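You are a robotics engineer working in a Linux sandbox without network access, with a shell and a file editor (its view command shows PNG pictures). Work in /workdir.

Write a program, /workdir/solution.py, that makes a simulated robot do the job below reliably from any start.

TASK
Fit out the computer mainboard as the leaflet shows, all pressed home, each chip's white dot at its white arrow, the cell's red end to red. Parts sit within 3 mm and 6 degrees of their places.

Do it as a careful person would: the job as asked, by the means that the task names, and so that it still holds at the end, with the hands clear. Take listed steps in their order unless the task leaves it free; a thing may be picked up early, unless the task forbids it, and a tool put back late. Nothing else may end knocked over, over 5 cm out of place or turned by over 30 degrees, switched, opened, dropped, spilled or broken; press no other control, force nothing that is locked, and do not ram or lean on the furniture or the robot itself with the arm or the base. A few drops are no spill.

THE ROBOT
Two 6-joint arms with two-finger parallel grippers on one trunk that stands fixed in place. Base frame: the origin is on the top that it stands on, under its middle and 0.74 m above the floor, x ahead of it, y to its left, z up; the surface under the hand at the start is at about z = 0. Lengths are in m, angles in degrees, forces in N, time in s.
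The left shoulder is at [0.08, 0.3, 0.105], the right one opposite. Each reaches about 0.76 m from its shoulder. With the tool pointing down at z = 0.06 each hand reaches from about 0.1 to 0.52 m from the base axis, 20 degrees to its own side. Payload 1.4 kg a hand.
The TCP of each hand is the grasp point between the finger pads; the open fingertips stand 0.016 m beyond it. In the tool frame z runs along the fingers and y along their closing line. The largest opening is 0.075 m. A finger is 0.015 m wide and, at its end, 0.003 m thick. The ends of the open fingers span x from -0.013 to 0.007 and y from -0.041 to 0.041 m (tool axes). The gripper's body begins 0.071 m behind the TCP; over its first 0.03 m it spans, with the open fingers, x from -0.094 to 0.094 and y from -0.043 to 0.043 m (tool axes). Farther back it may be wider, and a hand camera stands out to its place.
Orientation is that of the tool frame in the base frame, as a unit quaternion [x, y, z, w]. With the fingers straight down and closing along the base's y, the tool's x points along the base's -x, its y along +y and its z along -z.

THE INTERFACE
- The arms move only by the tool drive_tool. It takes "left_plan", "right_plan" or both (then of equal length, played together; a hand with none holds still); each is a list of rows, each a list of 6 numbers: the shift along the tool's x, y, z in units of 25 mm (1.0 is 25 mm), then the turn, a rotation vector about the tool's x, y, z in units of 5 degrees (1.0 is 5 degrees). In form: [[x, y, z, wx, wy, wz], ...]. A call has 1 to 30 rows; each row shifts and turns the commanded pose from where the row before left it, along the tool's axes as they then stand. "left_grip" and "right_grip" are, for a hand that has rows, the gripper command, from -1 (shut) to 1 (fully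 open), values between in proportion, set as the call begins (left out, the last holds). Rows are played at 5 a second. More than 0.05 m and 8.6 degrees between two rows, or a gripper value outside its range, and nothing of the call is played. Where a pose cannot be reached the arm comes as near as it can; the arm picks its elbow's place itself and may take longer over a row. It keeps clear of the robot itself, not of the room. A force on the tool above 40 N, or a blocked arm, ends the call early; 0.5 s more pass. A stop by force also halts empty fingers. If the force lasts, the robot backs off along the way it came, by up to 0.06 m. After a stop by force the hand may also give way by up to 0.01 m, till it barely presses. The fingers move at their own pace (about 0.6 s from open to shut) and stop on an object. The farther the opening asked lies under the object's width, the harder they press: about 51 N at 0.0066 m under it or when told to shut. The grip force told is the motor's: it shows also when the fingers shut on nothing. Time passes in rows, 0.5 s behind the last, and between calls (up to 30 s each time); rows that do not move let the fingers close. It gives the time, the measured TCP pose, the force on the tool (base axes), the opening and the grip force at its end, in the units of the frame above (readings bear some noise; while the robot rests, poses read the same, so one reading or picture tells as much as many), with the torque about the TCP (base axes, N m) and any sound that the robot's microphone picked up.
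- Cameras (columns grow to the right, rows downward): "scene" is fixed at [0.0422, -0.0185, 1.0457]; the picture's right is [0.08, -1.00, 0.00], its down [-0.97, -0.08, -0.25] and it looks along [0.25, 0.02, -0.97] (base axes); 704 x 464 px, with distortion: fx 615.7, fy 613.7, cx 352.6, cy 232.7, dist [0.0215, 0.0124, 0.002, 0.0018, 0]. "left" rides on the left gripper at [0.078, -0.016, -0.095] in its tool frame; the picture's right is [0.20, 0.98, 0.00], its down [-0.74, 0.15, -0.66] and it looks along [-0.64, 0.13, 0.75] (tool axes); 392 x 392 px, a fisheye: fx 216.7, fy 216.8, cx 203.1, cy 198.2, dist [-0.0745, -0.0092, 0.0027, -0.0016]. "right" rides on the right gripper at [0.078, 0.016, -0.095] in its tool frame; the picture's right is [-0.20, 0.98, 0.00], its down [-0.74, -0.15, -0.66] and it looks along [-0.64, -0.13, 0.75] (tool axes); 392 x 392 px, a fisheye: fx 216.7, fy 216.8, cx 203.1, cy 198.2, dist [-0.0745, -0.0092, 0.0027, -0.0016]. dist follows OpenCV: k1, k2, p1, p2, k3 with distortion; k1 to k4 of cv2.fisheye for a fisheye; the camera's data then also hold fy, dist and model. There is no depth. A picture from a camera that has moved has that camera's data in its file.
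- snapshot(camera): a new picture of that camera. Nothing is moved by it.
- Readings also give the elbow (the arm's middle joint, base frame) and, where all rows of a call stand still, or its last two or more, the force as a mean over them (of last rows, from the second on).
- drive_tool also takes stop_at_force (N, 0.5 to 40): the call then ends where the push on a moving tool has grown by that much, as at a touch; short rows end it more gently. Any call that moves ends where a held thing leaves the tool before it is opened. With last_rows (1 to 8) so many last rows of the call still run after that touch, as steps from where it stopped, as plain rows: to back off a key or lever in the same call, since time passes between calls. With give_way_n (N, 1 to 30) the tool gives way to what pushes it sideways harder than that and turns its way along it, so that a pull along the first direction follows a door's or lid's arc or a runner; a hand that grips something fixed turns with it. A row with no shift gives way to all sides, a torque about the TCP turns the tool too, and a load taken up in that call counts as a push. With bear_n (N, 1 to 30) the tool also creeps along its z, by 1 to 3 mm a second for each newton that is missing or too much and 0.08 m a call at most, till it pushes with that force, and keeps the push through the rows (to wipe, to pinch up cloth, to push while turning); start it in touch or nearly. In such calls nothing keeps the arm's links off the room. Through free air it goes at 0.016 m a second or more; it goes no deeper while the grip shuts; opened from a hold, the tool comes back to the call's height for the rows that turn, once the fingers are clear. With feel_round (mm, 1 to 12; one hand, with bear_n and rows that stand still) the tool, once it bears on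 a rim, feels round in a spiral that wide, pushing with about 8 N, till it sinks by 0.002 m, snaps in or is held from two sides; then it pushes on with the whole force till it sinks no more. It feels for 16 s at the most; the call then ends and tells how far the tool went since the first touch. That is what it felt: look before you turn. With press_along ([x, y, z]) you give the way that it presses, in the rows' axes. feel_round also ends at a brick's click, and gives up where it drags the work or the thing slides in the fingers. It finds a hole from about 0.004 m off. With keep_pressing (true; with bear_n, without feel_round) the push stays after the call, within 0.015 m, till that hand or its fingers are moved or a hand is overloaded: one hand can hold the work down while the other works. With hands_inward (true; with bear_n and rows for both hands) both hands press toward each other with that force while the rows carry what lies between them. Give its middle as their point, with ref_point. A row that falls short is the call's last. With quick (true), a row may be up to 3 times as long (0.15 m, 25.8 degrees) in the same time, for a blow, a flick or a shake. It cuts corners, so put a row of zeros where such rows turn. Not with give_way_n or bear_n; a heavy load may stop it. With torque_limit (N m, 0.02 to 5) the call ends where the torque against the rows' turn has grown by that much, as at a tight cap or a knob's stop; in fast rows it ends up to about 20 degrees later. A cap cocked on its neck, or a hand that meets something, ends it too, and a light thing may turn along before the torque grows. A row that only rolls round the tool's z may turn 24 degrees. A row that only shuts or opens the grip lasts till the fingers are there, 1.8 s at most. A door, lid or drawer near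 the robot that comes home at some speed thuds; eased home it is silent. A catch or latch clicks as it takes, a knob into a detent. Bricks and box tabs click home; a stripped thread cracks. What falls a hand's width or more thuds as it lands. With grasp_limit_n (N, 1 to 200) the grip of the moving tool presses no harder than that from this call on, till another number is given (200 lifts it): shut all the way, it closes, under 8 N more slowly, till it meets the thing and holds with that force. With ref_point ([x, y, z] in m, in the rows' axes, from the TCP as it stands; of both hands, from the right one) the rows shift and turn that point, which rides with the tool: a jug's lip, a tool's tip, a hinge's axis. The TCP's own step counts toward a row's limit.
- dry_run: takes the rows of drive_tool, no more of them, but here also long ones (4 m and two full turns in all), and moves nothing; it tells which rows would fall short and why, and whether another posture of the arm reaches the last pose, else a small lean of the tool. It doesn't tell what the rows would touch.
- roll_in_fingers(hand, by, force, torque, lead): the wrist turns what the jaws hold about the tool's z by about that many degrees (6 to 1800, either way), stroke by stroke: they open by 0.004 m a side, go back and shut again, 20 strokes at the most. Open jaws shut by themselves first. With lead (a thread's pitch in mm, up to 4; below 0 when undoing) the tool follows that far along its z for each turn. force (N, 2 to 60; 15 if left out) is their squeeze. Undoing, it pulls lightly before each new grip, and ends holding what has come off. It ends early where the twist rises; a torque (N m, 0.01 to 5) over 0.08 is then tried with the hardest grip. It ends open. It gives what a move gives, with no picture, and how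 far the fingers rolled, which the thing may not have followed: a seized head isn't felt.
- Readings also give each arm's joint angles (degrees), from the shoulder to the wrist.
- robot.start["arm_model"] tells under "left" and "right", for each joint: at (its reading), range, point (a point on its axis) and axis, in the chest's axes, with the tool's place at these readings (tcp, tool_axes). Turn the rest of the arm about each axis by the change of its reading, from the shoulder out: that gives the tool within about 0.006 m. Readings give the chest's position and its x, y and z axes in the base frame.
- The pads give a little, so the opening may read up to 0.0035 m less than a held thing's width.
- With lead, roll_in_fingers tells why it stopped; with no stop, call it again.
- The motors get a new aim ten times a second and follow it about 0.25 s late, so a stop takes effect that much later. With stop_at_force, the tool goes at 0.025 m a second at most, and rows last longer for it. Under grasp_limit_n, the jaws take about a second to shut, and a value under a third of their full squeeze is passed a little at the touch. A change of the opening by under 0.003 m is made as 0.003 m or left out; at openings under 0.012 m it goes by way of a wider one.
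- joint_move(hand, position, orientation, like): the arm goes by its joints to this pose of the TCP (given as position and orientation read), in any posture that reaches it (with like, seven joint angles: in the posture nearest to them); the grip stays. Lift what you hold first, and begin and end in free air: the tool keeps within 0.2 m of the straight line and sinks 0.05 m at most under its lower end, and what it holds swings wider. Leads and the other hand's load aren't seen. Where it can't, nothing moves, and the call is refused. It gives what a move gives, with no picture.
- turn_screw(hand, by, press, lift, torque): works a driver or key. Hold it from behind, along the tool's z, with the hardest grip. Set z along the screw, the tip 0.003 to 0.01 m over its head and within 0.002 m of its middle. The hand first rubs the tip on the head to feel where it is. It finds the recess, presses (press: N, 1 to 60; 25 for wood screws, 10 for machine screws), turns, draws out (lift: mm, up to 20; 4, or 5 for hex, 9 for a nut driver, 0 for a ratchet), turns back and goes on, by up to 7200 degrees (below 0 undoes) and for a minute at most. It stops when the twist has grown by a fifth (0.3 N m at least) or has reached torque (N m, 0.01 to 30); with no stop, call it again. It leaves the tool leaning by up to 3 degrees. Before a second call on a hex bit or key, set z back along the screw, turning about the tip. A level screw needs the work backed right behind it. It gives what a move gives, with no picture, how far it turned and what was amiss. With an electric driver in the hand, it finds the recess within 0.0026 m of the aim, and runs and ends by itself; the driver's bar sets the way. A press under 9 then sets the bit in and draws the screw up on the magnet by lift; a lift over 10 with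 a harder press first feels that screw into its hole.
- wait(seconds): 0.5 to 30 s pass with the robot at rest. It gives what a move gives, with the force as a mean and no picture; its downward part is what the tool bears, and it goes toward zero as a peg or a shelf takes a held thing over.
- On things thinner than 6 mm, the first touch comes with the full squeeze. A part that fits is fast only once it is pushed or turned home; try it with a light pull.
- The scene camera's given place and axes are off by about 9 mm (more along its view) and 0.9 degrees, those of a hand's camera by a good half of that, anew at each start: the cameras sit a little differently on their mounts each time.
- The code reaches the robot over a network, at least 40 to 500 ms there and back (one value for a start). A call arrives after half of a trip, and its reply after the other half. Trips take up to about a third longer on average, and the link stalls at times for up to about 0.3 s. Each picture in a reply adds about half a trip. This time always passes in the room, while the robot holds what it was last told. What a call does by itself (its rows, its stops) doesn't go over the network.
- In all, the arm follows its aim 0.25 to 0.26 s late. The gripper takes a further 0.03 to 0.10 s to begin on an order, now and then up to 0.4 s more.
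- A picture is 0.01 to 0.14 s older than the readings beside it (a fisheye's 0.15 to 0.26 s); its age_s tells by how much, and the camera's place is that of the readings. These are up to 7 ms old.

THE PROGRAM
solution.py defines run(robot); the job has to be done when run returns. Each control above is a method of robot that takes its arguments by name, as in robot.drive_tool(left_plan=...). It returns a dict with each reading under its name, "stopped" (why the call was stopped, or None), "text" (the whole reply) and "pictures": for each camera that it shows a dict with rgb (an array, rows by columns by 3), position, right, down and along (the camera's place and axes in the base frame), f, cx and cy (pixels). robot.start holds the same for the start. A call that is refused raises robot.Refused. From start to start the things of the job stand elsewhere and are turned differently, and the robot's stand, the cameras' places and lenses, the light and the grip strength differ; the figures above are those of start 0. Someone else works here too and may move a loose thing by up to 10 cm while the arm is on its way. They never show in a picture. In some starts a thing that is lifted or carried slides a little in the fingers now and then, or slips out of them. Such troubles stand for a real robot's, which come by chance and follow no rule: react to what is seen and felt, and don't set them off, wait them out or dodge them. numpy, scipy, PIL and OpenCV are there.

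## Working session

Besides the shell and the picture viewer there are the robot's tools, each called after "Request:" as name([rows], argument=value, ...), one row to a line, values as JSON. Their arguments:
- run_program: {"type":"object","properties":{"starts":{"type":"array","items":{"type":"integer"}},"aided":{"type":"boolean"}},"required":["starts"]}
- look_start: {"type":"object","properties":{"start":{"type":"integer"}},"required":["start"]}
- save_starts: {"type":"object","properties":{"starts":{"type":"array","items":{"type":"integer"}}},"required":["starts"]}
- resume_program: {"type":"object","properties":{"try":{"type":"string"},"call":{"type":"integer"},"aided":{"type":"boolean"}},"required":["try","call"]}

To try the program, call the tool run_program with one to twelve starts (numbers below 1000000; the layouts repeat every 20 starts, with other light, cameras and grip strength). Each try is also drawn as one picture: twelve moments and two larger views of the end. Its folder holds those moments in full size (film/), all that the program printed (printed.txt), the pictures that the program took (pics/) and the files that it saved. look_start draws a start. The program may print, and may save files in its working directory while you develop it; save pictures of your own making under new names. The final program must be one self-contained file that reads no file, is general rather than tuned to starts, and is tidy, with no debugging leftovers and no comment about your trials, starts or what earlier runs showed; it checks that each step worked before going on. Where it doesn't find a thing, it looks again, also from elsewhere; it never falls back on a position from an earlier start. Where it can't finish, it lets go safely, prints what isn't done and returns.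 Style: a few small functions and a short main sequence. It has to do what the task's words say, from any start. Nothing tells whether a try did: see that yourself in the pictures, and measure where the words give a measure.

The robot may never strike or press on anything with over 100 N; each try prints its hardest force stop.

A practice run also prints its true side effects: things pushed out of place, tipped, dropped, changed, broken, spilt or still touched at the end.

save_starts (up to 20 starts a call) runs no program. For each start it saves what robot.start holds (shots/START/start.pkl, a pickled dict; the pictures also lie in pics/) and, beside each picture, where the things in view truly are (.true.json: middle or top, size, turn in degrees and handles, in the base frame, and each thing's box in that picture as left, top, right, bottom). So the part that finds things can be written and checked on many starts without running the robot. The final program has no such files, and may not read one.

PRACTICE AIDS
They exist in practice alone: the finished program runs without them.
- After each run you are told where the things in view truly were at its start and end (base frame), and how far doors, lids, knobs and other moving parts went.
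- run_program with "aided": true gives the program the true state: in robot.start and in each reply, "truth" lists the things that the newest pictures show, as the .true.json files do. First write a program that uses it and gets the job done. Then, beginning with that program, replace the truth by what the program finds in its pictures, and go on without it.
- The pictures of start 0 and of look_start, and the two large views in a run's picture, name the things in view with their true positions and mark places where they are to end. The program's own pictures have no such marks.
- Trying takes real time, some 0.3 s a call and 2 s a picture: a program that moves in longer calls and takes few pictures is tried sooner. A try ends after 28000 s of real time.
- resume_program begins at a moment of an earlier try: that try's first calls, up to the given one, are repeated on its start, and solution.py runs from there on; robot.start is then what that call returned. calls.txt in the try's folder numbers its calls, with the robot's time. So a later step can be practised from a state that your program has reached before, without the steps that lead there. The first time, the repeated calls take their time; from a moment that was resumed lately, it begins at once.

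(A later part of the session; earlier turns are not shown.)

```bash
cd /workdir && cat src/d_arm.py src/e_plan.py
```

```text
# ---------------------------------------------------------------- arms

FINGER_POINTS = np.vstack([FINGERS[1].corners, Thing(FINGERS[1].solids[:1]).skin(300)[0], FINGERS[1].skin(120)[0],
                           FINGERS[1].samples[abs(FINGERS[1].samples[:, 2] - 16) < 0.1, :3]])
BODY = Thing([box(96, 55, (-135, -69), HAND, 16), disc(-44, 0, (-270, -135), 60, HAND, 25)])
BODY_POINTS = np.vstack([BODY.corners, BODY.samples[:, :3], BODY.skin(300)[0]])


def hand_room(Ts, opening, things, load=np.zeros((0, 3)), most=8.0):
    """For each tool pose, how far hand and load stay clear of the things, less a margin that grows up the hand."""
    points = np.vstack([(FINGER_POINTS + [0, opening / 2, 0]) * [1, side, 1] for side in (-1, 1)] + [BODY_POINTS, load])
    gaps = gap(carry(Ts, points).reshape(-1, 3), things, most).reshape(len(Ts), -1)
    return np.where(gaps < most, gaps - np.clip(0.06 * (TIP - points[:, 2]), 0, 5), most).min(1)


def upright(x, y, z, yaw, lean=0):
    """The tool pointing down, turned by yaw and leaning about its closing line."""
    return pose(x, y, z, rz=yaw) @ pose(ry=180 + lean)


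def rows_through(path):
    return [(step(A, B) / [25, 25, 25, 5, 5, 5]).round(6).tolist() for A, B in zip(path, path[1:])]


def pose_from(place, turn):
    T = np.eye(4)
    T[:3, :3], T[:3, 3] = turn.as_matrix(), np.multiply(place, 1000)
    return T


class Arm:
    """An arm whose joint offsets, wrist error, stand and base-joint play are learnt from each picture."""

    JITTER = spread_of(0.5, 0.5, 0.5, 0.2, 0.2, 0.2)
    STAND_DOUBT = spread_of(*[0] * 12, 10, 10, 2, 0.4, 0.4, 2, 0)
    STIFFNESS = np.array([1.4, 1.4, 1.4, 0.175, 0.175, 0.175])  # N m per degree
    FOLDED = 120  # beyond this bend of the elbow the hand may meet the arm's own foot

    def __init__(self, robot, side, scene):
        self.robot, self.side, self.scene, self.sign = robot, side, scene, 1 if side == 'left' else -1
        model, chest = robot.start['arm_model'][side], robot.start['chest position']
        self.used = np.flatnonzero(np.any(model['axis'], axis=1))
        self.zero, self.limits, axes, points = (np.array(model[k], float)[self.used] for k in ('at', 'range', 'axis', 'point'))
        self.axes, self.points = axes / norm(axes, axis=1, keepdims=True), (points + chest) * 1000
        self.tool = pose_from(np.add(model['tcp'], chest), Rotation.from_matrix(np.transpose(model['tool_axes'])))
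        self.stand, self.errors, self.local = pose(), np.r_[np.zeros(18), -0.12], pose()
        self.doubt = spread_of(*[1.5] * 6, 2, 2, 2, 0.4, 0.4, 0.4, 0, 0, 2, 0, 0, 0, 0.04) + self.STAND_DOUBT
        self.joints, self.play, self.tint, self.trunk = self.zero, 0, np.zeros(3), Thing(trunk_shape(-self.sign))
        self.part, self.held, self.width, self.snapped = None, None, 0, False
        self.note(robot.start)
        self.aim = self.parked = self.joints
        picture = robot.start['pictures'][side]
        turn = Rotation.from_matrix(np.transpose([picture[k] for k in ('right', 'down', 'along')]))
        self.mount = inv(self.chain(self.joints)[0]) @ pose_from(picture['position'], turn)

    def chain(self, joints):
        """The tool's pose as the motors tell it, and its Jacobian in the tool's axes."""
        links = poses(np.c_[np.zeros((6, 3)), self.axes * (joints - self.zero)[:, None]])
        links[:, :3, 3] = self.points - np.einsum('nij,nj->ni', links[:, :3, :3], self.points)
        for i in range(1, 6):
            links[i] = links[i - 1] @ links[i]
        T = links[5] @ self.tool
        axes = np.einsum('nij,nj->ni', links[:, :3, :3], self.axes)
        levers = T[:3, 3] - np.einsum('nij,nj->ni', links[:, :3, :3], self.points) - links[:, :3, 3]
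        return T, np.c_[np.radians(np.cross(axes, levers)) @ T[:3, :3], axes @ T[:3, :3]].T

    def solve(self, T, joints):
        """Joint angles for a pose as the motors tell it, or None."""
        for _ in range(16):
            reached, jacobian = self.chain(joints)
            miss = step(reached, T)
            if abs(miss).max() < 0.005:
                return np.r_[joints[:5], (joints[5] + 180) % 360 - 180]
            change = np.linalg.solve(jacobian.T @ jacobian + 1e-4 * np.eye(6), jacobian.T @ miss)
            joints = joints + change * min(1, 40 / abs(change).max())
        return None

    def slack(self, errors):
        return errors[:6] + np.r_[errors[18] * self.play, np.zeros(5)]

    def model(self, joints, errors):
        return poses(errors[12:18]) @ self.stand @ self.chain(joints + self.slack(errors))[0] @ poses(errors[6:12])

    @property
    def T(self):
        """Where the tool truly is."""
        return self.model(self.joints, self.errors) @ self.local

    @property
    def foot(self):
        return carry(self.stand, self.points)[0, :2]

    @property
    def holds(self):
        return max(self.width - 4, 1) < self.opening < self.width + 3

    def allows(self, joints, margin=0.0):
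        return joints is not None and (abs(joints - self.limits.mean(1)) < np.ptp(self.limits, axis=1) / 2 - margin).all()

    def joints_for(self, T, margin=0.5):
        """The readings at which the tool truly has the pose T, or None where that is out of reach."""
        told = inv(poses(self.errors[12:18]) @ self.stand) @ T @ inv(poses(self.errors[6:12]) @ self.local)
        swing = np.degrees(np.arctan2(*(told[1::-1, 3] - self.points[0, 1::-1])))
        roll = (swing - np.degrees(np.arctan2(-told[0, 1], told[1, 1])) + 180) % 360 - 180
        if abs(roll) > 150 or norm(told[:2, 3] - self.points[0, :2]) > 680:
            return None
        joints = self.solve(told, np.array([swing, 25, 78, 77, 90, roll]))
        if joints is not None:
            joints = joints - self.slack(self.errors)
        return joints if self.allows(joints, margin) else None

    def folds_clear(self, joints):
        """Whether the hand keeps clear of the robot's body at these joint angles, with a little to spare."""
        if joints[2] < self.FOLDED:
            return True
        path = [self.chain(angles)[0] for angles in np.linspace(self.aim, joints + [0, 0, 2, 0, 0, 0], 25)]
        return '24 (' not in self.robot.dry_run(**{self.side + '_plan': rows_through(path)})['text']

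    def push(self, joints, point, force):
        """How far the command must lead the joints for a point of the tool to press straight down with the force."""
        T, jacobian = self.chain(joints + self.errors[:6])
        down = -force * T[2, :3]
        return (np.degrees(down) @ jacobian[:3] + np.cross(point, down) @ jacobian[3:]) / 1000 / self.STIFFNESS

    def surroundings(self, but=None):
        return self.scene.known(but) + [self.trunk.at(self.stand)]

    def note(self, reply):
        """Take in a reply's readings."""
        read = pose_from(reply[self.side + '_position'], Rotation.from_quat(reply[self.side + '_orientation']))
        told = np.array(reply[self.side + '_joint angles'])[self.used]
        joints = self.solve(read, told)
        joints = told if joints is None else joints
        self.play, self.joints = np.clip(self.play + (joints[0] - self.joints[0]) / 0.15, -1, 1), joints
        self.opening, self.text = reply[self.side + '_opening'] * 1000, reply['text']
        self.snapped = (self.snapped or 'snap' in self.text) and 'pop' not in self.text

    def drive(self, *stops, opening=None, pace=35, rest=2):
        """Move the command through these joint angles and let it rest; a stop on the way is trouble."""
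        stops = [self.aim] + [np.clip(joints, self.limits[:, 0] + 0.3, self.limits[:, 1] - 0.3) for joints in stops]
        angles = [self.aim]
        for first, last in zip(stops, stops[1:]):
            whole = step(self.chain(first)[0], self.chain(last)[0])
            n = np.ceil(max(norm(whole[:3]) / pace, norm(whole[3:]) / 7.8, abs(last - first).max() / 12))
            angles += list(np.linspace(first, last, int(n) + 1)[1:])
        rows = rows_through([self.chain(joints)[0] for joints in angles]) + [[0] * 6] * rest
        grip = {} if opening is None else {self.side + '_grip': float(np.clip(opening / 37.5 - 1, -1, 1))}
        for i in range(0, len(rows), 30):
            try:
                reply = self.robot.drive_tool(**{self.side + '_plan': rows[i:i + 30]}, **grip)
            except self.robot.Refused as refusal:
                raise Trouble(f'a move was refused ({refusal})')
            self.note(reply)
            stopped = reply['stopped'] or 'out of reach' in self.text
            self.aim = self.joints if stopped else angles[min(i + 30, len(angles) - 1)]
            if self.part and not self.holds:
                self.part.last, self.part = self.T @ self.held, None
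                raise Trouble('it slipped out of the fingers')
            if stopped:
                raise Trouble(f'the {self.side} arm was stopped ({reply["stopped"] or "out of reach"})')

    def goal(self, T):
        joints = self.joints_for(T)
        if joints is None:
            raise Trouble(f'out of the {self.side} arm\'s reach')
        return joints

    def go(self, T, **options):
        """A short move to the pose T."""
        self.drive(self.goal(T), **options)

    def rise(self, height, **options):
        """Go straight up, or where the arm can't do that, tip it back at the shoulder."""
        joints = self.joints_for(pose(z=height) @ self.T)
        self.drive(self.joints - [0, height / 6, 0, 0, 0, 0] if joints is None else joints, **options)

    def settle(self, T, within, tries):
        """Work the tool to the pose T against the joints' friction; `within` is given in the board's axes."""
        goal, lead = self.goal(T), self.aim - self.joints
        for _ in range(tries):
            miss = step(self.T, T).reshape(2, 3) @ self.T[:3, :3].T
            if (abs(miss.ravel()) < within).all():
                return
            lead = np.clip(lead, -1.5, 1.5)
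            self.drive(goal + lead)
            lead += 0.7 * (goal - self.joints)

    def travel(self, goal, opening=None):
        """A long move to these joint angles, by the lowest way that keeps clear of everything."""
        (first, _), (last, _) = self.chain(self.joints), self.chain(goal)
        whole = step(first, last)
        n = int(max(norm(whole[:3]) / 32, norm(whole[3:]) / 7, abs(goal - self.joints)[5] / 7)) + 2
        bent, straight = np.linspace(self.joints, goal, n), []
        for joints, place in zip(bent, np.linspace(first[:3, 3], last[:3, 3], n)):
            T = self.chain(joints)[0]
            T[:3, 3] = place
            straight.append(self.solve(T, joints))
        elbow = max(self.FOLDED, bent[:, 2].max() + 1)
        ways = [np.array(straight), bent] if all(self.allows(joints) and joints[2] < elbow for joints in straight) else [bent]
        load = carry(self.held, self.part.corners) if self.part else np.zeros((0, 3))
        width = self.opening if opening is None else opening
        best, least = None, np.inf
        for lift, way in product((0, 4, 8, 13, 20), ways):
            if lift < least:
                way = way - [0, lift, 0, 0, 0, 0]
                Ts = np.array([self.model(joints, self.errors) for a, b in zip(way, way[1:])
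                               for joints in np.linspace(a, b, 3, endpoint=False)])
                cost = lift + 2 * np.maximum(7 - hand_room(Ts, width, self.surroundings(), load, 12.0), 0).sum()
                best, least = (way, cost) if cost < least else (best, least)
        self.drive(*best, goal, opening=opening, pace=42)

    def put(self, view):
        """Give a view the hand's present pose."""
        T = self.T
        view.T, view.tint = T @ self.mount, self.tint
        view.hand = hand_at(T, self.opening) + [self.trunk.at(self.stand)] + ([self.part.at(T @ self.held)] if self.part else [])
        return view

    def snap(self):
        return self.put(View(self.robot.snapshot(camera=self.side)['pictures'][self.side]))

    def learn(self, view):
        """Learn from the known things in a view where the hand truly is; tells the share and number of edges that fit."""
        self.local = pose()
        guess = self.T
        slopes = np.transpose([step(guess, self.model(self.joints, self.errors + 0.01 * e)) for e in np.eye(19)]) / 0.01
        spread = slopes @ self.doubt @ slopes.T + self.JITTER
        off, left, fit, count = align([self.put(view)], self.scene.landmarks(), self.scene.known(), guess, spread,
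                                      np.trace(spread) > 6)
        if fit > 0.4:
            gain = self.doubt @ slopes.T @ inv(spread)
            self.errors = self.errors - gain @ off
            self.doubt = self.doubt - gain @ (spread - left) @ gain.T
            self.local = inv(self.T) @ guess @ inv(poses(off))
        return fit, count

    def look(self, view=None):
        """Take a picture and learn from it. Where it fits badly, see whether the mat lies elsewhere."""
        view, before = view or self.snap(), dict(vars(self))
        view.fit, count = self.learn(view)
        if view.fit < 0.5:
            first = dict(vars(self))
            vars(self).update(before)
            shift, _ = find_kit([self.put(view)], (0, 0), 100, (0,))
            self.stand, self.doubt = inv(shift) @ self.stand, self.doubt + self.STAND_DOUBT
            fit, more = self.learn(view)
            if fit > 0.5 and more > 1.25 * count + 40:
                view.fit = fit
            else:
                vars(self).update(first)
        if view.fit > 0.4:
            self.tint = tint_of(self.put(view), self.scene.known())
        return self.put(view)

    def fit_fingers(self, view):
        """Set the camera's place on the hand by where the fingers show."""
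        hand, view.hand = view.hand, []
        off, _, fit, _ = align([view], hand[:2], self.scene.known() + hand, self.T, spread_of(4, 4, 4, 0.1, 0.1, 0.1), True)
        if fit > 0.3:
            self.mount = inv(poses(off)) @ self.mount
        return fit > 0.3


# ---------------------------------------------------------------- parts, and how to take hold of them

# A pair of faces to pinch: their middle, the tool's yaw (0: closing along y), the width, and how far beyond
# that middle the fingertips go at best and at least.
Faces = namedtuple('Faces', 'middle yaw width deepest shallowest')
Grip = namedtuple('Grip', 'T width cost')  # the tool's pose in the part's axes
HALF_TURN, HOVER, GAPE, DICE = pose(rz=180), 35, 10, np.random.default_rng(0)
ON_REST, LOOSE = spread_of(1.2, 1.2, 0.1, 0.1, 0.1, 1.2), spread_of(2, 2, 1.5, 2.5, 2.5, 2.5)
# how the mat's rests and racks hold a part of each kind
RESTS = {'chip': [pose(x, y, 28.8) for x, y in ((30, 232.3), (-40, 320.3), (-110, 320.3), (-40, 232.3),
                                                (30, 320.3), (100, 232.3), (100, 320.3), (-110, 232.3))],
         'memory': [pose(-1 - 39.08 * i, -255.7, 14, ry=-3.57) @ pose(z=21) for i in range(4)],
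         'fuse': [pose(118.3, -320.9, 27.3)], 'cell': [pose(114.7, -235.5, 26.9)]}


class Part(Thing):
    """A thing to be fitted at one of its homes, from where it is clear of its socket `rise` mm higher up."""

    def __init__(self, name, kind, solids, homes, rise, faces, needs=None):
        super().__init__(solids)
        self.name, self.kind, self.homes, self.rise, self.faces, self.needs = name, kind, homes, rise, faces, needs
        self.looks, self.last, self.spread, self.views, self.done, self.setbacks = Looks(self, 400), None, None, [], False, 0

    def lay(self, T, spread=None):
        """Note where it lies; a spread says that this is measured well enough for gripping."""
        if self.kind in ('cell', 'fuse') and abs(T[2, 1]) < 0.8:
            T = T @ pose(ry=np.degrees(np.arctan2(T[2, 0], T[2, 2])))
        self.T, self.last, self.spread = T, T, spread

    @property
    def pivot(self):
        return pose(*carry(self.last, self.middle[None])[0])


class Scene:
    """All that is known to be on the table."""

    def __init__(self):
        self.fixed, self.arms = [Thing(shape(), pose()) for shape in (board_shape, bench_shape, room_shape)], []
        self.parts = [Part(name, 'chip', chip_shape(length, width, *paint), [pose(x, y, 37)], 4.2,
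                           [Faces((0, 0, -2), 90, 2 * width + 2.2, 1, -0.6), Faces((0, 0, -2.2), 0, 2 * length, 1, -0.6)])
                      for name, (x, y, length, width, *paint) in CHIPS.items()]
        self.parts += [Part(f'memory module {i + 1}', 'memory', memory_shape(), [pose(x, -95, 49)], 5.6,
                            [Faces((-1.25, 0, -7), 90, 3.8, 3, -1)]) for i, x in enumerate(MEMORY_SLOTS)]
        fuse, sink = pose(-50, -23, 35), pose(48, 30, 51)
        self.parts += [
            Part('fuse', 'fuse', fuse_shape(), [fuse, fuse @ HALF_TURN], 5, [Faces((0, 0, 0), 90, 5.4, 3, 1.2)]),
            Part('cell', 'cell', cell_shape(), [pose(52.1, -68.1, 38.2)], 9.2,
                 [Faces((0, 0, 0), 0, 24, -2, -3.7), Faces((0, 0, 0), 90, 14.6, 3, 1.4)]),
            Part('modulator', 'can', modulator_shape(), [pose(54.2, -119.3, 51.6)], 5,
                 [Faces((-5, 0, -9.5), 0, 43.4, 3, -3), Faces((0, 6, -9.5), 90, 27.5, 3, -3)]),
            Part('heat sink', 'sink', sink_shape(), [sink, sink @ HALF_TURN], 4.5,
                 [Faces((0, 0, -7), 90, 19.2, 3, -2), Faces((0, 0, -14), 0, 57, 3, 0), Faces((0, 0, -4.5), 0, 51.8, 3, -3)],
                 needs=self.parts[1])]

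    def known(self, but=None):
        return self.fixed + [part for part in self.parts if part.T is not None and part is not but]

    def landmarks(self):
        return self.fixed + [part for part in self.parts if part.T is not None and part.spread is not None]


def slant(T):
    """How far a tool's pose is from pointing straight down."""
    return np.degrees(np.arccos(np.clip(-T[2, 2], -1, 1)))


def grips_on(part, T):
    """The grips from above on a part at the pose T, each as a row from deep to shallow; setbacks shuffle their costs."""
    for (rank, faces), flip, lean in product(enumerate(part.faces), (0, 180), range(-176, 184, 4)):
        G = pose(*faces.middle) @ upright(0, 0, 0, faces.yaw + flip, lean)
        if slant(T @ G) < 50:
            cost = 12 * rank + 0.5 * slant(T @ G) + DICE.normal() * 5 * max(part.setbacks - 1, 0)
            yield [Grip(G @ pose(z=depth - TIP), faces.width, cost + 3 * (faces.deepest - depth))
                   for depth in np.arange(faces.deepest, faces.shallowest - 0.1, -0.8)]


def reaches(arm, T, grip, pressing=False):
    """Whether the arm can hold a part at the pose T and above it, with some joint travel to spare."""
    joints = arm.joints_for(T @ grip.T, 3)
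    if joints is None or pressing and not arm.allows(joints + arm.push(joints, inv(grip.T)[:3, 3], 25), 0.5):
        return False
    return arm.joints_for(pose(z=20) @ T @ grip.T, 1.5) is not None


def has_room(arm, part, T, grip):
    """Whether the hand can come down on a part at the pose T and shut without meeting anything else."""
    things, H = arm.surroundings(part), T @ grip.T
    way = np.array([approach(H, by) for by in (0, 10, 22)])
    return (hand_room(way[:1], grip.width, things, most=6.0)[0] > 0.8
            and hand_room(way[:1], grip.width + 4, [part.at(T)], most=6.0)[0] > 0
            and hand_room(way, grip.width + GAPE, things, most=6.0).min() > 0.8)


def folds_clear(arm, H):
    """Whether the arm keeps clear of the robot's body with the tool at the pose H and above it."""
    postures = (arm.joints_for(approach(H, by)) for by in (0, HOVER))
    return all(joints is None or arm.folds_clear(joints) for joints in postures)


def approach(H, by):
    """The tool's pose H drawn back upward, in the plane of the finger pads."""
    up = H[2, :3] * [1, 0, 1]
    return H @ pose(*by * up / norm(up))


def deepest_grip(arm, part, row, places):
    grip = next((grip for grip in row if all(has_room(arm, part, T, grip) for T in places)), None)
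    return grip if grip and all(folds_clear(arm, T @ grip.T) for T in places) else None


def direct_plans(arms, part, T):
    """The ways to take a part from the pose T straight home, as arm, grip and home; the better ones first."""
    options = [(row[0].cost + slant(home @ row[0].T), row, home) for row in grips_on(part, T) for home in part.homes
               if slant(home @ row[0].T) < 41]
    for (cost, row, home), arm in product(sorted(options, key=lambda option: option[0]), arms):
        if reaches(arm, home, row[0], True) and reaches(arm, T, row[0]):
            grip = deepest_grip(arm, part, row, (T, pose(z=-0.8 * (part.kind == 'chip')) @ home))
            if grip:
                yield cost + grip.cost - row[0].cost, arm, grip, home


def topple(T):
    """0 for a part that is upright, 1 on its side, 2 upside down."""
    return int(T[2, 2] < 0.6) + int(T[2, 2] < -0.6)


def takings(arms, part, T):
    """The arms and rows of grips by which a part can be taken from the pose T."""
    for row, arm in product(sorted(grips_on(part, T), key=lambda row: row[0].cost), arms):
        if reaches(arm, T, row[0]) and has_room(arm, part, T, row[-1]):
            yield arm, row


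def leads_on(arms, part, T):
    """Whether a part at the pose T can go straight home or, if it lies toppled, be turned up further."""
    if topple(T):
        return any(slant(part.homes[0] @ row[0].T) < 90 * topple(T) - 28 for _, row in takings(arms, part, T))
    return any(direct_plans(arms, part, T))


def free_spots(arm, part, face):
    """Poses, on the given face and with any yaw, in which the part can lie on bare mat or table; near ones first."""
    lying_so, n = face @ pose(*-part.middle), 2000
    corners = carry(lying_so, part.corners)
    footprint = np.array(list(product(np.linspace(-1, 1, 9), np.linspace(-1, 1, 9), [0]))) * (abs(corners).max(0) + 11)
    spots = poses(np.c_[DICE.uniform((-215, -380), (125, 380), (n, 2)), np.zeros((n, 3)), DICE.uniform(-180, 180, n)])
    heights = skyline(arm.surroundings(part))(carry(spots, footprint))
    spots[:, 2, 3] = heights.max(1) - corners[:, 2].min()
    spots = spots[(np.ptp(heights, axis=1) < 0.5) & (heights.max(1) < MAT_TOP + 1) & (norm(spots[:, :2, 3] - arm.foot, axis=1) > 225)]
    return spots[np.argsort(norm(spots[:, :2, 3] - part.last[:2, 3] / 2, axis=1) - 6 * spots[:, 2, 3])] @ lying_so


def tipped(part, spot, grip, by):
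    """The part's pose over a spot, tipped about the closing line so that the tool leans less."""
    axis = pose(*part.middle - grip.T[:3, 3]) @ grip.T
    T = min((spot @ about(axis, [0, 0, 0, 0, way * by, 0]) for way in (-1, 1)), key=lambda T: slant(T @ grip.T))
    return pose(z=carry(spot, part.corners)[:, 2].min() - carry(T, part.corners)[:, 2].min()) @ T


def staging_plans(arms, part):
    """Ways to set a part down so that the job can go on from there: arm, grip and pose."""
    rows, now = list(takings(arms, part, part.T)), topple(part.T)
    onward = [(face, by) for by in (0, 12, 24) for face in FACES if topple(face) < max(now, 1)]
    for (face, by), (arm, row) in product(onward + [(face, 0) for face in FACES if 0 < topple(face) == now], rows):
        if slant(tipped(part, face, row[0], by) @ row[0].T) < 42:
            spots = [(spot, tipped(part, spot, row[0], by)) for spot in free_spots(arm, part, face)[:80]]
            for spot, T in [(spot, T) for spot, T in spots if reaches(arm, T, row[0])][:12]:
                grip = deepest_grip(arm, part, row, (part.T, T))
                if grip and leads_on(arms, part, spot):
                    yield arm, grip, T


def plan(arms, part):
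    """The arm, the grip, and the pose to bring the part to: its home, or else a spot on the way there."""
    direct = [way for _, way in zip(range(4), direct_plans(arms, part, part.T))]
    way = min(direct, key=lambda way: way[0])[1:] if direct else next(staging_plans(arms, part), None)
    if way is None:
        raise DeadEnd('no way to take hold of it')
    return way
```

```bash
cd /workdir && cat src/f_job.py
```

```text
# ---------------------------------------------------------------- looking around

def park(arm):
    if abs(arm.aim - arm.parked).max() > 0.5:
        arm.travel(arm.parked)


def bring(arm, joints, opening=None):
    """Move an arm a long way, after the other one has made room."""
    for other in arm.scene.arms:
        if other is not arm:
            park(other)
    arm.travel(joints, opening)


def go_to_see(arms, target, height, yaw=0):
    """Hold a hand that high over the target, turned by about that yaw from its reach; gives the arm, or None."""
    ways = [(arm, target[:2] - arm.foot) for arm in arms]
    for lean, turn, (arm, way) in product((0, -12, 12, -24, -36), (0, 25, -25, 50, -50), sorted(ways, key=lambda w: norm(w[1]))):
        T = upright(*target, np.degrees(np.arctan2(way[1], way[0])) + yaw + turn, lean) @ pose(-12, 0, -height)
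        joints = arm.joints_for(T, 3)
        if joints is not None and hand_room(T[None], 75, arm.surroundings(), most=16.0)[0] > 9 and arm.folds_clear(joints):
            bring(arm, joints, 75)
            return arm
    return None


def views_of(arms, sights):
    """Pictures of the sights, each given as x, y, z, the hand's height above that and its yaw."""
    arms_there = (go_to_see(arms, np.array(sight[:3], float), *sight[3:]) for sight in sights)
    return [arm.look() for arm in arms_there if arm]


def quality_of(part, Ts, views, scene):
    """How well the colours in the views bear out each of these poses of a part, from -1 to 1."""
    return part.looks.quality(np.array(Ts), views, [evidence(view, part.looks.colours, scene.known(part)) for view in views])


def find_board(scene):
    """Find the mat from where the arms stand, then let each arm learn its errors over the board."""
    for lift, swing in ((0, 0), (10, 0), (10, 20)):
        for arm in scene.arms:
            arm.drive(arm.parked + [arm.sign * swing, -lift, 0, 0, 0, 0], opening=75)
        kit, quality = find_kit([arm.snap() for arm in scene.arms], (360, 0), 200, (0,))
        if quality > 0.15:
            break
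    else:
        raise Trouble('the board is not in sight')
    for arm in scene.arms:
        arm.stand = inv(kit)
    for arm in scene.arms:
        for x, y in ((0, 200), (-40, 240), (40, 180)):
            if go_to_see([arm], np.array([x, arm.sign * y, MAT_TOP]), 105) and arm.fit_fingers(arm.snap()):
                break
        views = views_of([arm], [(0, arm.sign * 95, BOARD_TOP, 85, 0), (-15, arm.sign * 75, BOARD_TOP, 62, -60 * arm.sign)])
        if max([view.fit for view in views], default=0) < 0.45:
            raise Trouble('the board is not recognised')


def heed_dot(chip, views):
    """Turn a chip's pose round if the pictures show its dot at the other end."""
    chip.views = chip.views + views
    if chip.kind == 'chip' and dot_lead(chip, chip.views) < -1.5:
        chip.lay(chip.T @ HALF_TURN, chip.spread)


def sort_out(scene, kind, views):
    """Tell which of the parts of a kind lies on which rest, and which way round."""
    parts, rests = [part for part in scene.parts if part.kind == kind], np.array(RESTS[kind])
    for part in parts:
        part.T = None
    fits = np.array([quality_of(part, [*rests, *rests @ HALF_TURN], views, scene).reshape(2, -1) for part in parts])
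    for i, j in zip(*linear_sum_assignment(fits.max(1), maximize=True)):
        if fits[i, :, j].max() > -0.35:
            turned = kind != 'chip' and fits[i, 1, j] > fits[i, 0, j] + 0.05
            parts[i].lay(rests[j] @ HALF_TURN if turned else rests[j], ON_REST)
            heed_dot(parts[i], views)


def survey(scene):
    """Find the board, what lies on the rests beside it, and roughly where the other parts lie."""
    for kind, rests in RESTS.items():
        for part, rest in zip([part for part in scene.parts if part.kind == kind], rests):
            part.lay(rest, ON_REST)
    find_board(scene)
    right = views_of(scene.arms[1:], [(x, y, MAT_TOP, 95, yaw) for x, y, yaw in (
        (-150, -130, 0), (-130, -250, 0), (-70, -360, 0), (10, -260, 0), (60, -370, 0), (125, -280, 0))])
    left = views_of(scene.arms[:1], [(x, y, 28, 75, 0) for x, y in ((55, 270), (-25, 300), (-85, 270))])
    for kind in RESTS:
        sort_out(scene, kind, left if kind == 'chip' else right)
    for part in scene.parts:
        if part.kind not in RESTS:
            T, quality = lying(part, part.looks, right, scene.known(), np.array([0, -270]), 220)
            if quality > 0.15:
                part.lay(T)


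def inspect(scene, part, T):
    """Look closely from three sides at what may be the part; tells whether it is."""
    before, middle = part.last, carry(T, part.middle[None])[0]
    part.lay(T)
    views = views_of(scene.arms, [(*middle, 68, yaw) for yaw in (-60, 0, 60)])
    T, quality = lying(part, part.looks, views, scene.known(part), middle, 30)
    if part.kind == 'chip' and before is not None and T[:3, 1] @ before[:3, 1] < 0:
        T = T @ HALF_TURN
    part.lay(T)
    off, _, fit, _ = align(views, [part], scene.known(), part.pivot, LOOSE)
    if quality < 0.25 or fit < 0.35:
        part.T, part.last = None, before
        return False
    part.lay(about(part.pivot, off) @ T, LOOSE)
    part.views = []
    heed_dot(part, views)
    return True


def hunt(scene, part):
    """Find a part: first where it was last seen, then farther and farther from there."""
    if part.T is not None and inspect(scene, part, part.T):
        return
    near = [] if part.last is None else [part.last[:2, 3]]
    places = np.array(list(product((-160, -30, 100), range(-375, 400, 125))), float)
    tried = []
    for place in near + sorted(places, key=lambda place: norm(place - (near[0] if near else (0, -300)))):
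        views = views_of(scene.arms, [(*place, MAT_TOP, 105, 0)])
        if views:
            T, quality = lying(part, part.looks, views, scene.known(), place, 105)
            if quality > 0.25 and all(norm(T[:3, 3] - other) > 20 for other in tried):
                tried.append(T[:3, 3])
                if inspect(scene, part, T):
                    return
    raise DeadEnd('it is nowhere to be seen')


# ---------------------------------------------------------------- handling

# How far a part may be from where it is thought to be: pushed aside, firm in the fingers, slid in the fingers.
NUDGED, FIRM, SLID = spread_of(6, 6, 0.5, 1, 1, 8), spread_of(0.7, 0.4, 0.6, 0.4, 1.2, 0.5), spread_of(3, 0.4, 2, 0.4, 8, 0.5)
NUDGES = (0, 0), (0, 0), (-0.9, 0), (0.9, 0), (0, 1.2), (0, -1.2), (-1.7, 0), (1.7, 0)


def hover(arm, H, opening=None):
    """Bring the tool to a safe height over the pose H."""
    height = next((height for height in (HOVER, 27) if arm.joints_for(approach(H, height), 1.5) is not None), 20)
    bring(arm, arm.goal(approach(H, height)), opening)


def as_seen(part, T, view):
    """The part at the pose T in the colours to look for in a view from right above it."""
    return repainted(part.at(T), view) if part.kind == 'can' else part.at(T)


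def recheck(arm, part, planned):
    """Look at a part that is about to be gripped, and correct its pose."""
    view = arm.look()
    T, _ = refit(view, as_seen(part, part.T, view), arm.scene.known(part), part.pivot, part.spread, NUDGED)
    if quality_of(part, [T], [view], arm.scene)[0] < -0.3:
        part.T = None
        raise Trouble('it no longer lies where it was seen')
    part.lay(T, part.spread)
    heed_dot(part, [view])
    if norm(carry(part.T, part.corners) - carry(planned, part.corners), axis=1).max() > 5:
        part.spread = None
        raise Trouble('it lies otherwise than it seemed')


def pick(arm, part, grip):
    planned = part.T
    hover(arm, part.T @ grip.T, max(45, grip.width + GAPE))
    recheck(arm, part, planned)
    arm.go(approach(part.T @ grip.T, 16), opening=grip.width + GAPE)
    recheck(arm, part, planned)
    H = part.T @ grip.T
    arm.settle(approach(H, 6), (1.2, 1.2, 2, 2, 2, 2), 3)
    arm.settle(H, (0.9, 0.9, 0.5, 2, 2, 1.5), 12)
    arm.drive(opening=0, rest=4)
    arm.part, arm.width, part.T = part, grip.width, None
    arm.held = poses(step(arm.T, H) * [1, 0, 1, 0, 1, 0]) @ inv(grip.T)
    if not arm.holds:
        release(arm)
        raise Trouble('the fingers missed it')
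    arm.rise(HOVER)


def release(arm):
    part, arm.part = arm.part, None
    part.lay(arm.T @ arm.held)
    arm.drive(opening=max(arm.width, arm.opening) + GAPE - 1, rest=3)
    arm.rise(30)


def look_at_load(arm):
    """Learn where the hand is, and how the part sits in its fingers."""
    view = copy(arm.look())
    *view.hand, load = view.hand
    T, fit = refit(view, as_seen(arm.part, load.T, view), arm.scene.known(), arm.T @ pose(z=TIP - 4), FIRM, SLID)
    if fit > 0.3:
        arm.held = inv(arm.T) @ T


def press(arm, part, home):
    """Bring the part down on its home and press, harder and harder till it snaps in; tells whether it has entered."""
    arm.drive(arm.goal(pose(z=1) @ home @ inv(arm.held)) + arm.aim - arm.joints, pace=3, rest=1)
    start, point = arm.aim, carry(arm.held, np.array([part.faces[0].middle]))[0]
    for force in (9, 18, 26, 32):
        arm.drive(start + arm.push(arm.joints, point, force), pace=4)
        entered = arm.snapped or (arm.T @ arm.held)[2, 3] < home[2, 3] + 1.5
        if force > 10 and (arm.snapped or not entered):
            break
    arm.drive(arm.joints, pace=10, rest=1)
    return entered


def press_on_top(arm, part, home):
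    """Press a part that has entered its socket the rest of the way, with the shut fingertips."""
    T, (x, y, _) = arm.T, part.faces[0].middle
    tip = carry(T, np.array([[np.clip(-150 * T[2, 0], -6, 6), 0, TIP]]))[0]
    arm.held = inv(pose(*carry(home, np.array([[x, y, part.high[:, 2].max()]]))[0] - tip) @ T) @ home
    arm.go(pose(z=12) @ home @ inv(arm.held), opening=0, rest=4)
    arm.look()
    arm.settle(pose(z=5.5) @ home @ inv(arm.held), (0.7, 0.7, 1.2, 2, 2, 2), 10)
    press(arm, part, home)
    arm.rise(25)


def insert(arm, part, home):
    def over(height, x=0, y=0):
        return pose(x, y, height) @ home @ inv(arm.held)

    hover(arm, over(0))
    arm.snapped = False
    for nudge in NUDGES:
        arm.go(over(part.rise + 10))
        look_at_load(arm)
        arm.settle(over(part.rise + 4), (1, 1, 1.5, 1.5, 1.5, 1), 3)
        look_at_load(arm)
        arm.settle(over(part.rise + 1.8, *nudge), (0.45, 0.6, 1.2, 1, 1, 0.6), 15)
        if press(arm, part, pose(*nudge) @ home):
            break
    else:
        raise Trouble('it does not go into its socket')
    release(arm)
    for _ in range(2):
        if not arm.snapped:
            press_on_top(arm, part, home)
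    part.lay(home)
    if not arm.snapped:
        raise Trouble('it does not snap in')
    if quality_of(part, [home], [arm.look()], arm.scene)[0] < -0.45:
        part.T = None
        raise Trouble('it is not in its place')
    part.done, part.spread = True, ON_REST


def put_down(arm, T):
    hover(arm, T @ inv(arm.held))
    look_at_load(arm)
    arm.go(pose(z=10) @ T @ inv(arm.held))
    arm.settle(pose(z=5) @ T @ inv(arm.held), (0.7, 0.7, 1.5, 2, 2, 1), 4)
    arm.settle(pose(z=0.8) @ T @ inv(arm.held), (1, 1, 0.8, 3, 3, 3), 4)
    release(arm)


def back_off(arm, origin):
    """After trouble: lift the hand, and lay down what it still holds; a chip on the bare mat, else where it was."""
    try:
        arm.rise(15)
        if arm.part:
            part, grip = arm.part, Grip(inv(arm.held), arm.width, 0)
            spots = free_spots(arm, part, pose())[:150] if part.kind == 'chip' else []
            put_down(arm, next((T for T in spots if reaches(arm, T, grip) and has_room(arm, part, T, grip)), origin))
    except Trouble:
        if arm.part:
            release(arm)


def advance(scene, part):
    """Bring a part home, or a step nearer to it."""
    if part.T is None or part.spread is None:
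        hunt(scene, part)
    origin, (arm, grip, target) = part.T, plan(scene.arms, part)
    try:
        pick(arm, part, grip)
        if any(target is home for home in part.homes):
            insert(arm, part, target)
        else:
            put_down(arm, target)
    except Trouble:
        part.setbacks += 1
        back_off(arm, origin)
        raise


def attempt(subject, action, *arguments):
    """Do the action; gives the trouble that it ran into, if any."""
    try:
        action(*arguments)
    except Trouble as trouble:
        print(f'{subject}: {trouble}')
        return trouble


def fit(scene, part):
    for _ in range(7):
        if part.done or isinstance(attempt(part.name, advance, scene, part), DeadEnd):
            return


def run(robot):
    scene = Scene()
    scene.arms = [Arm(robot, side, scene) for side in ('left', 'right')]
    if not attempt('survey', survey, scene):
        for part in scene.parts * 2:
            if part.needs is None or part.needs.done:
                fit(scene, part)
    for arm in scene.arms:
        attempt('parking', park, arm)
    missing = [part.name for part in scene.parts if not part.done]
    print('Not fitted: ' + ', '.join(missing) if missing else 'All parts are fitted.')
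```

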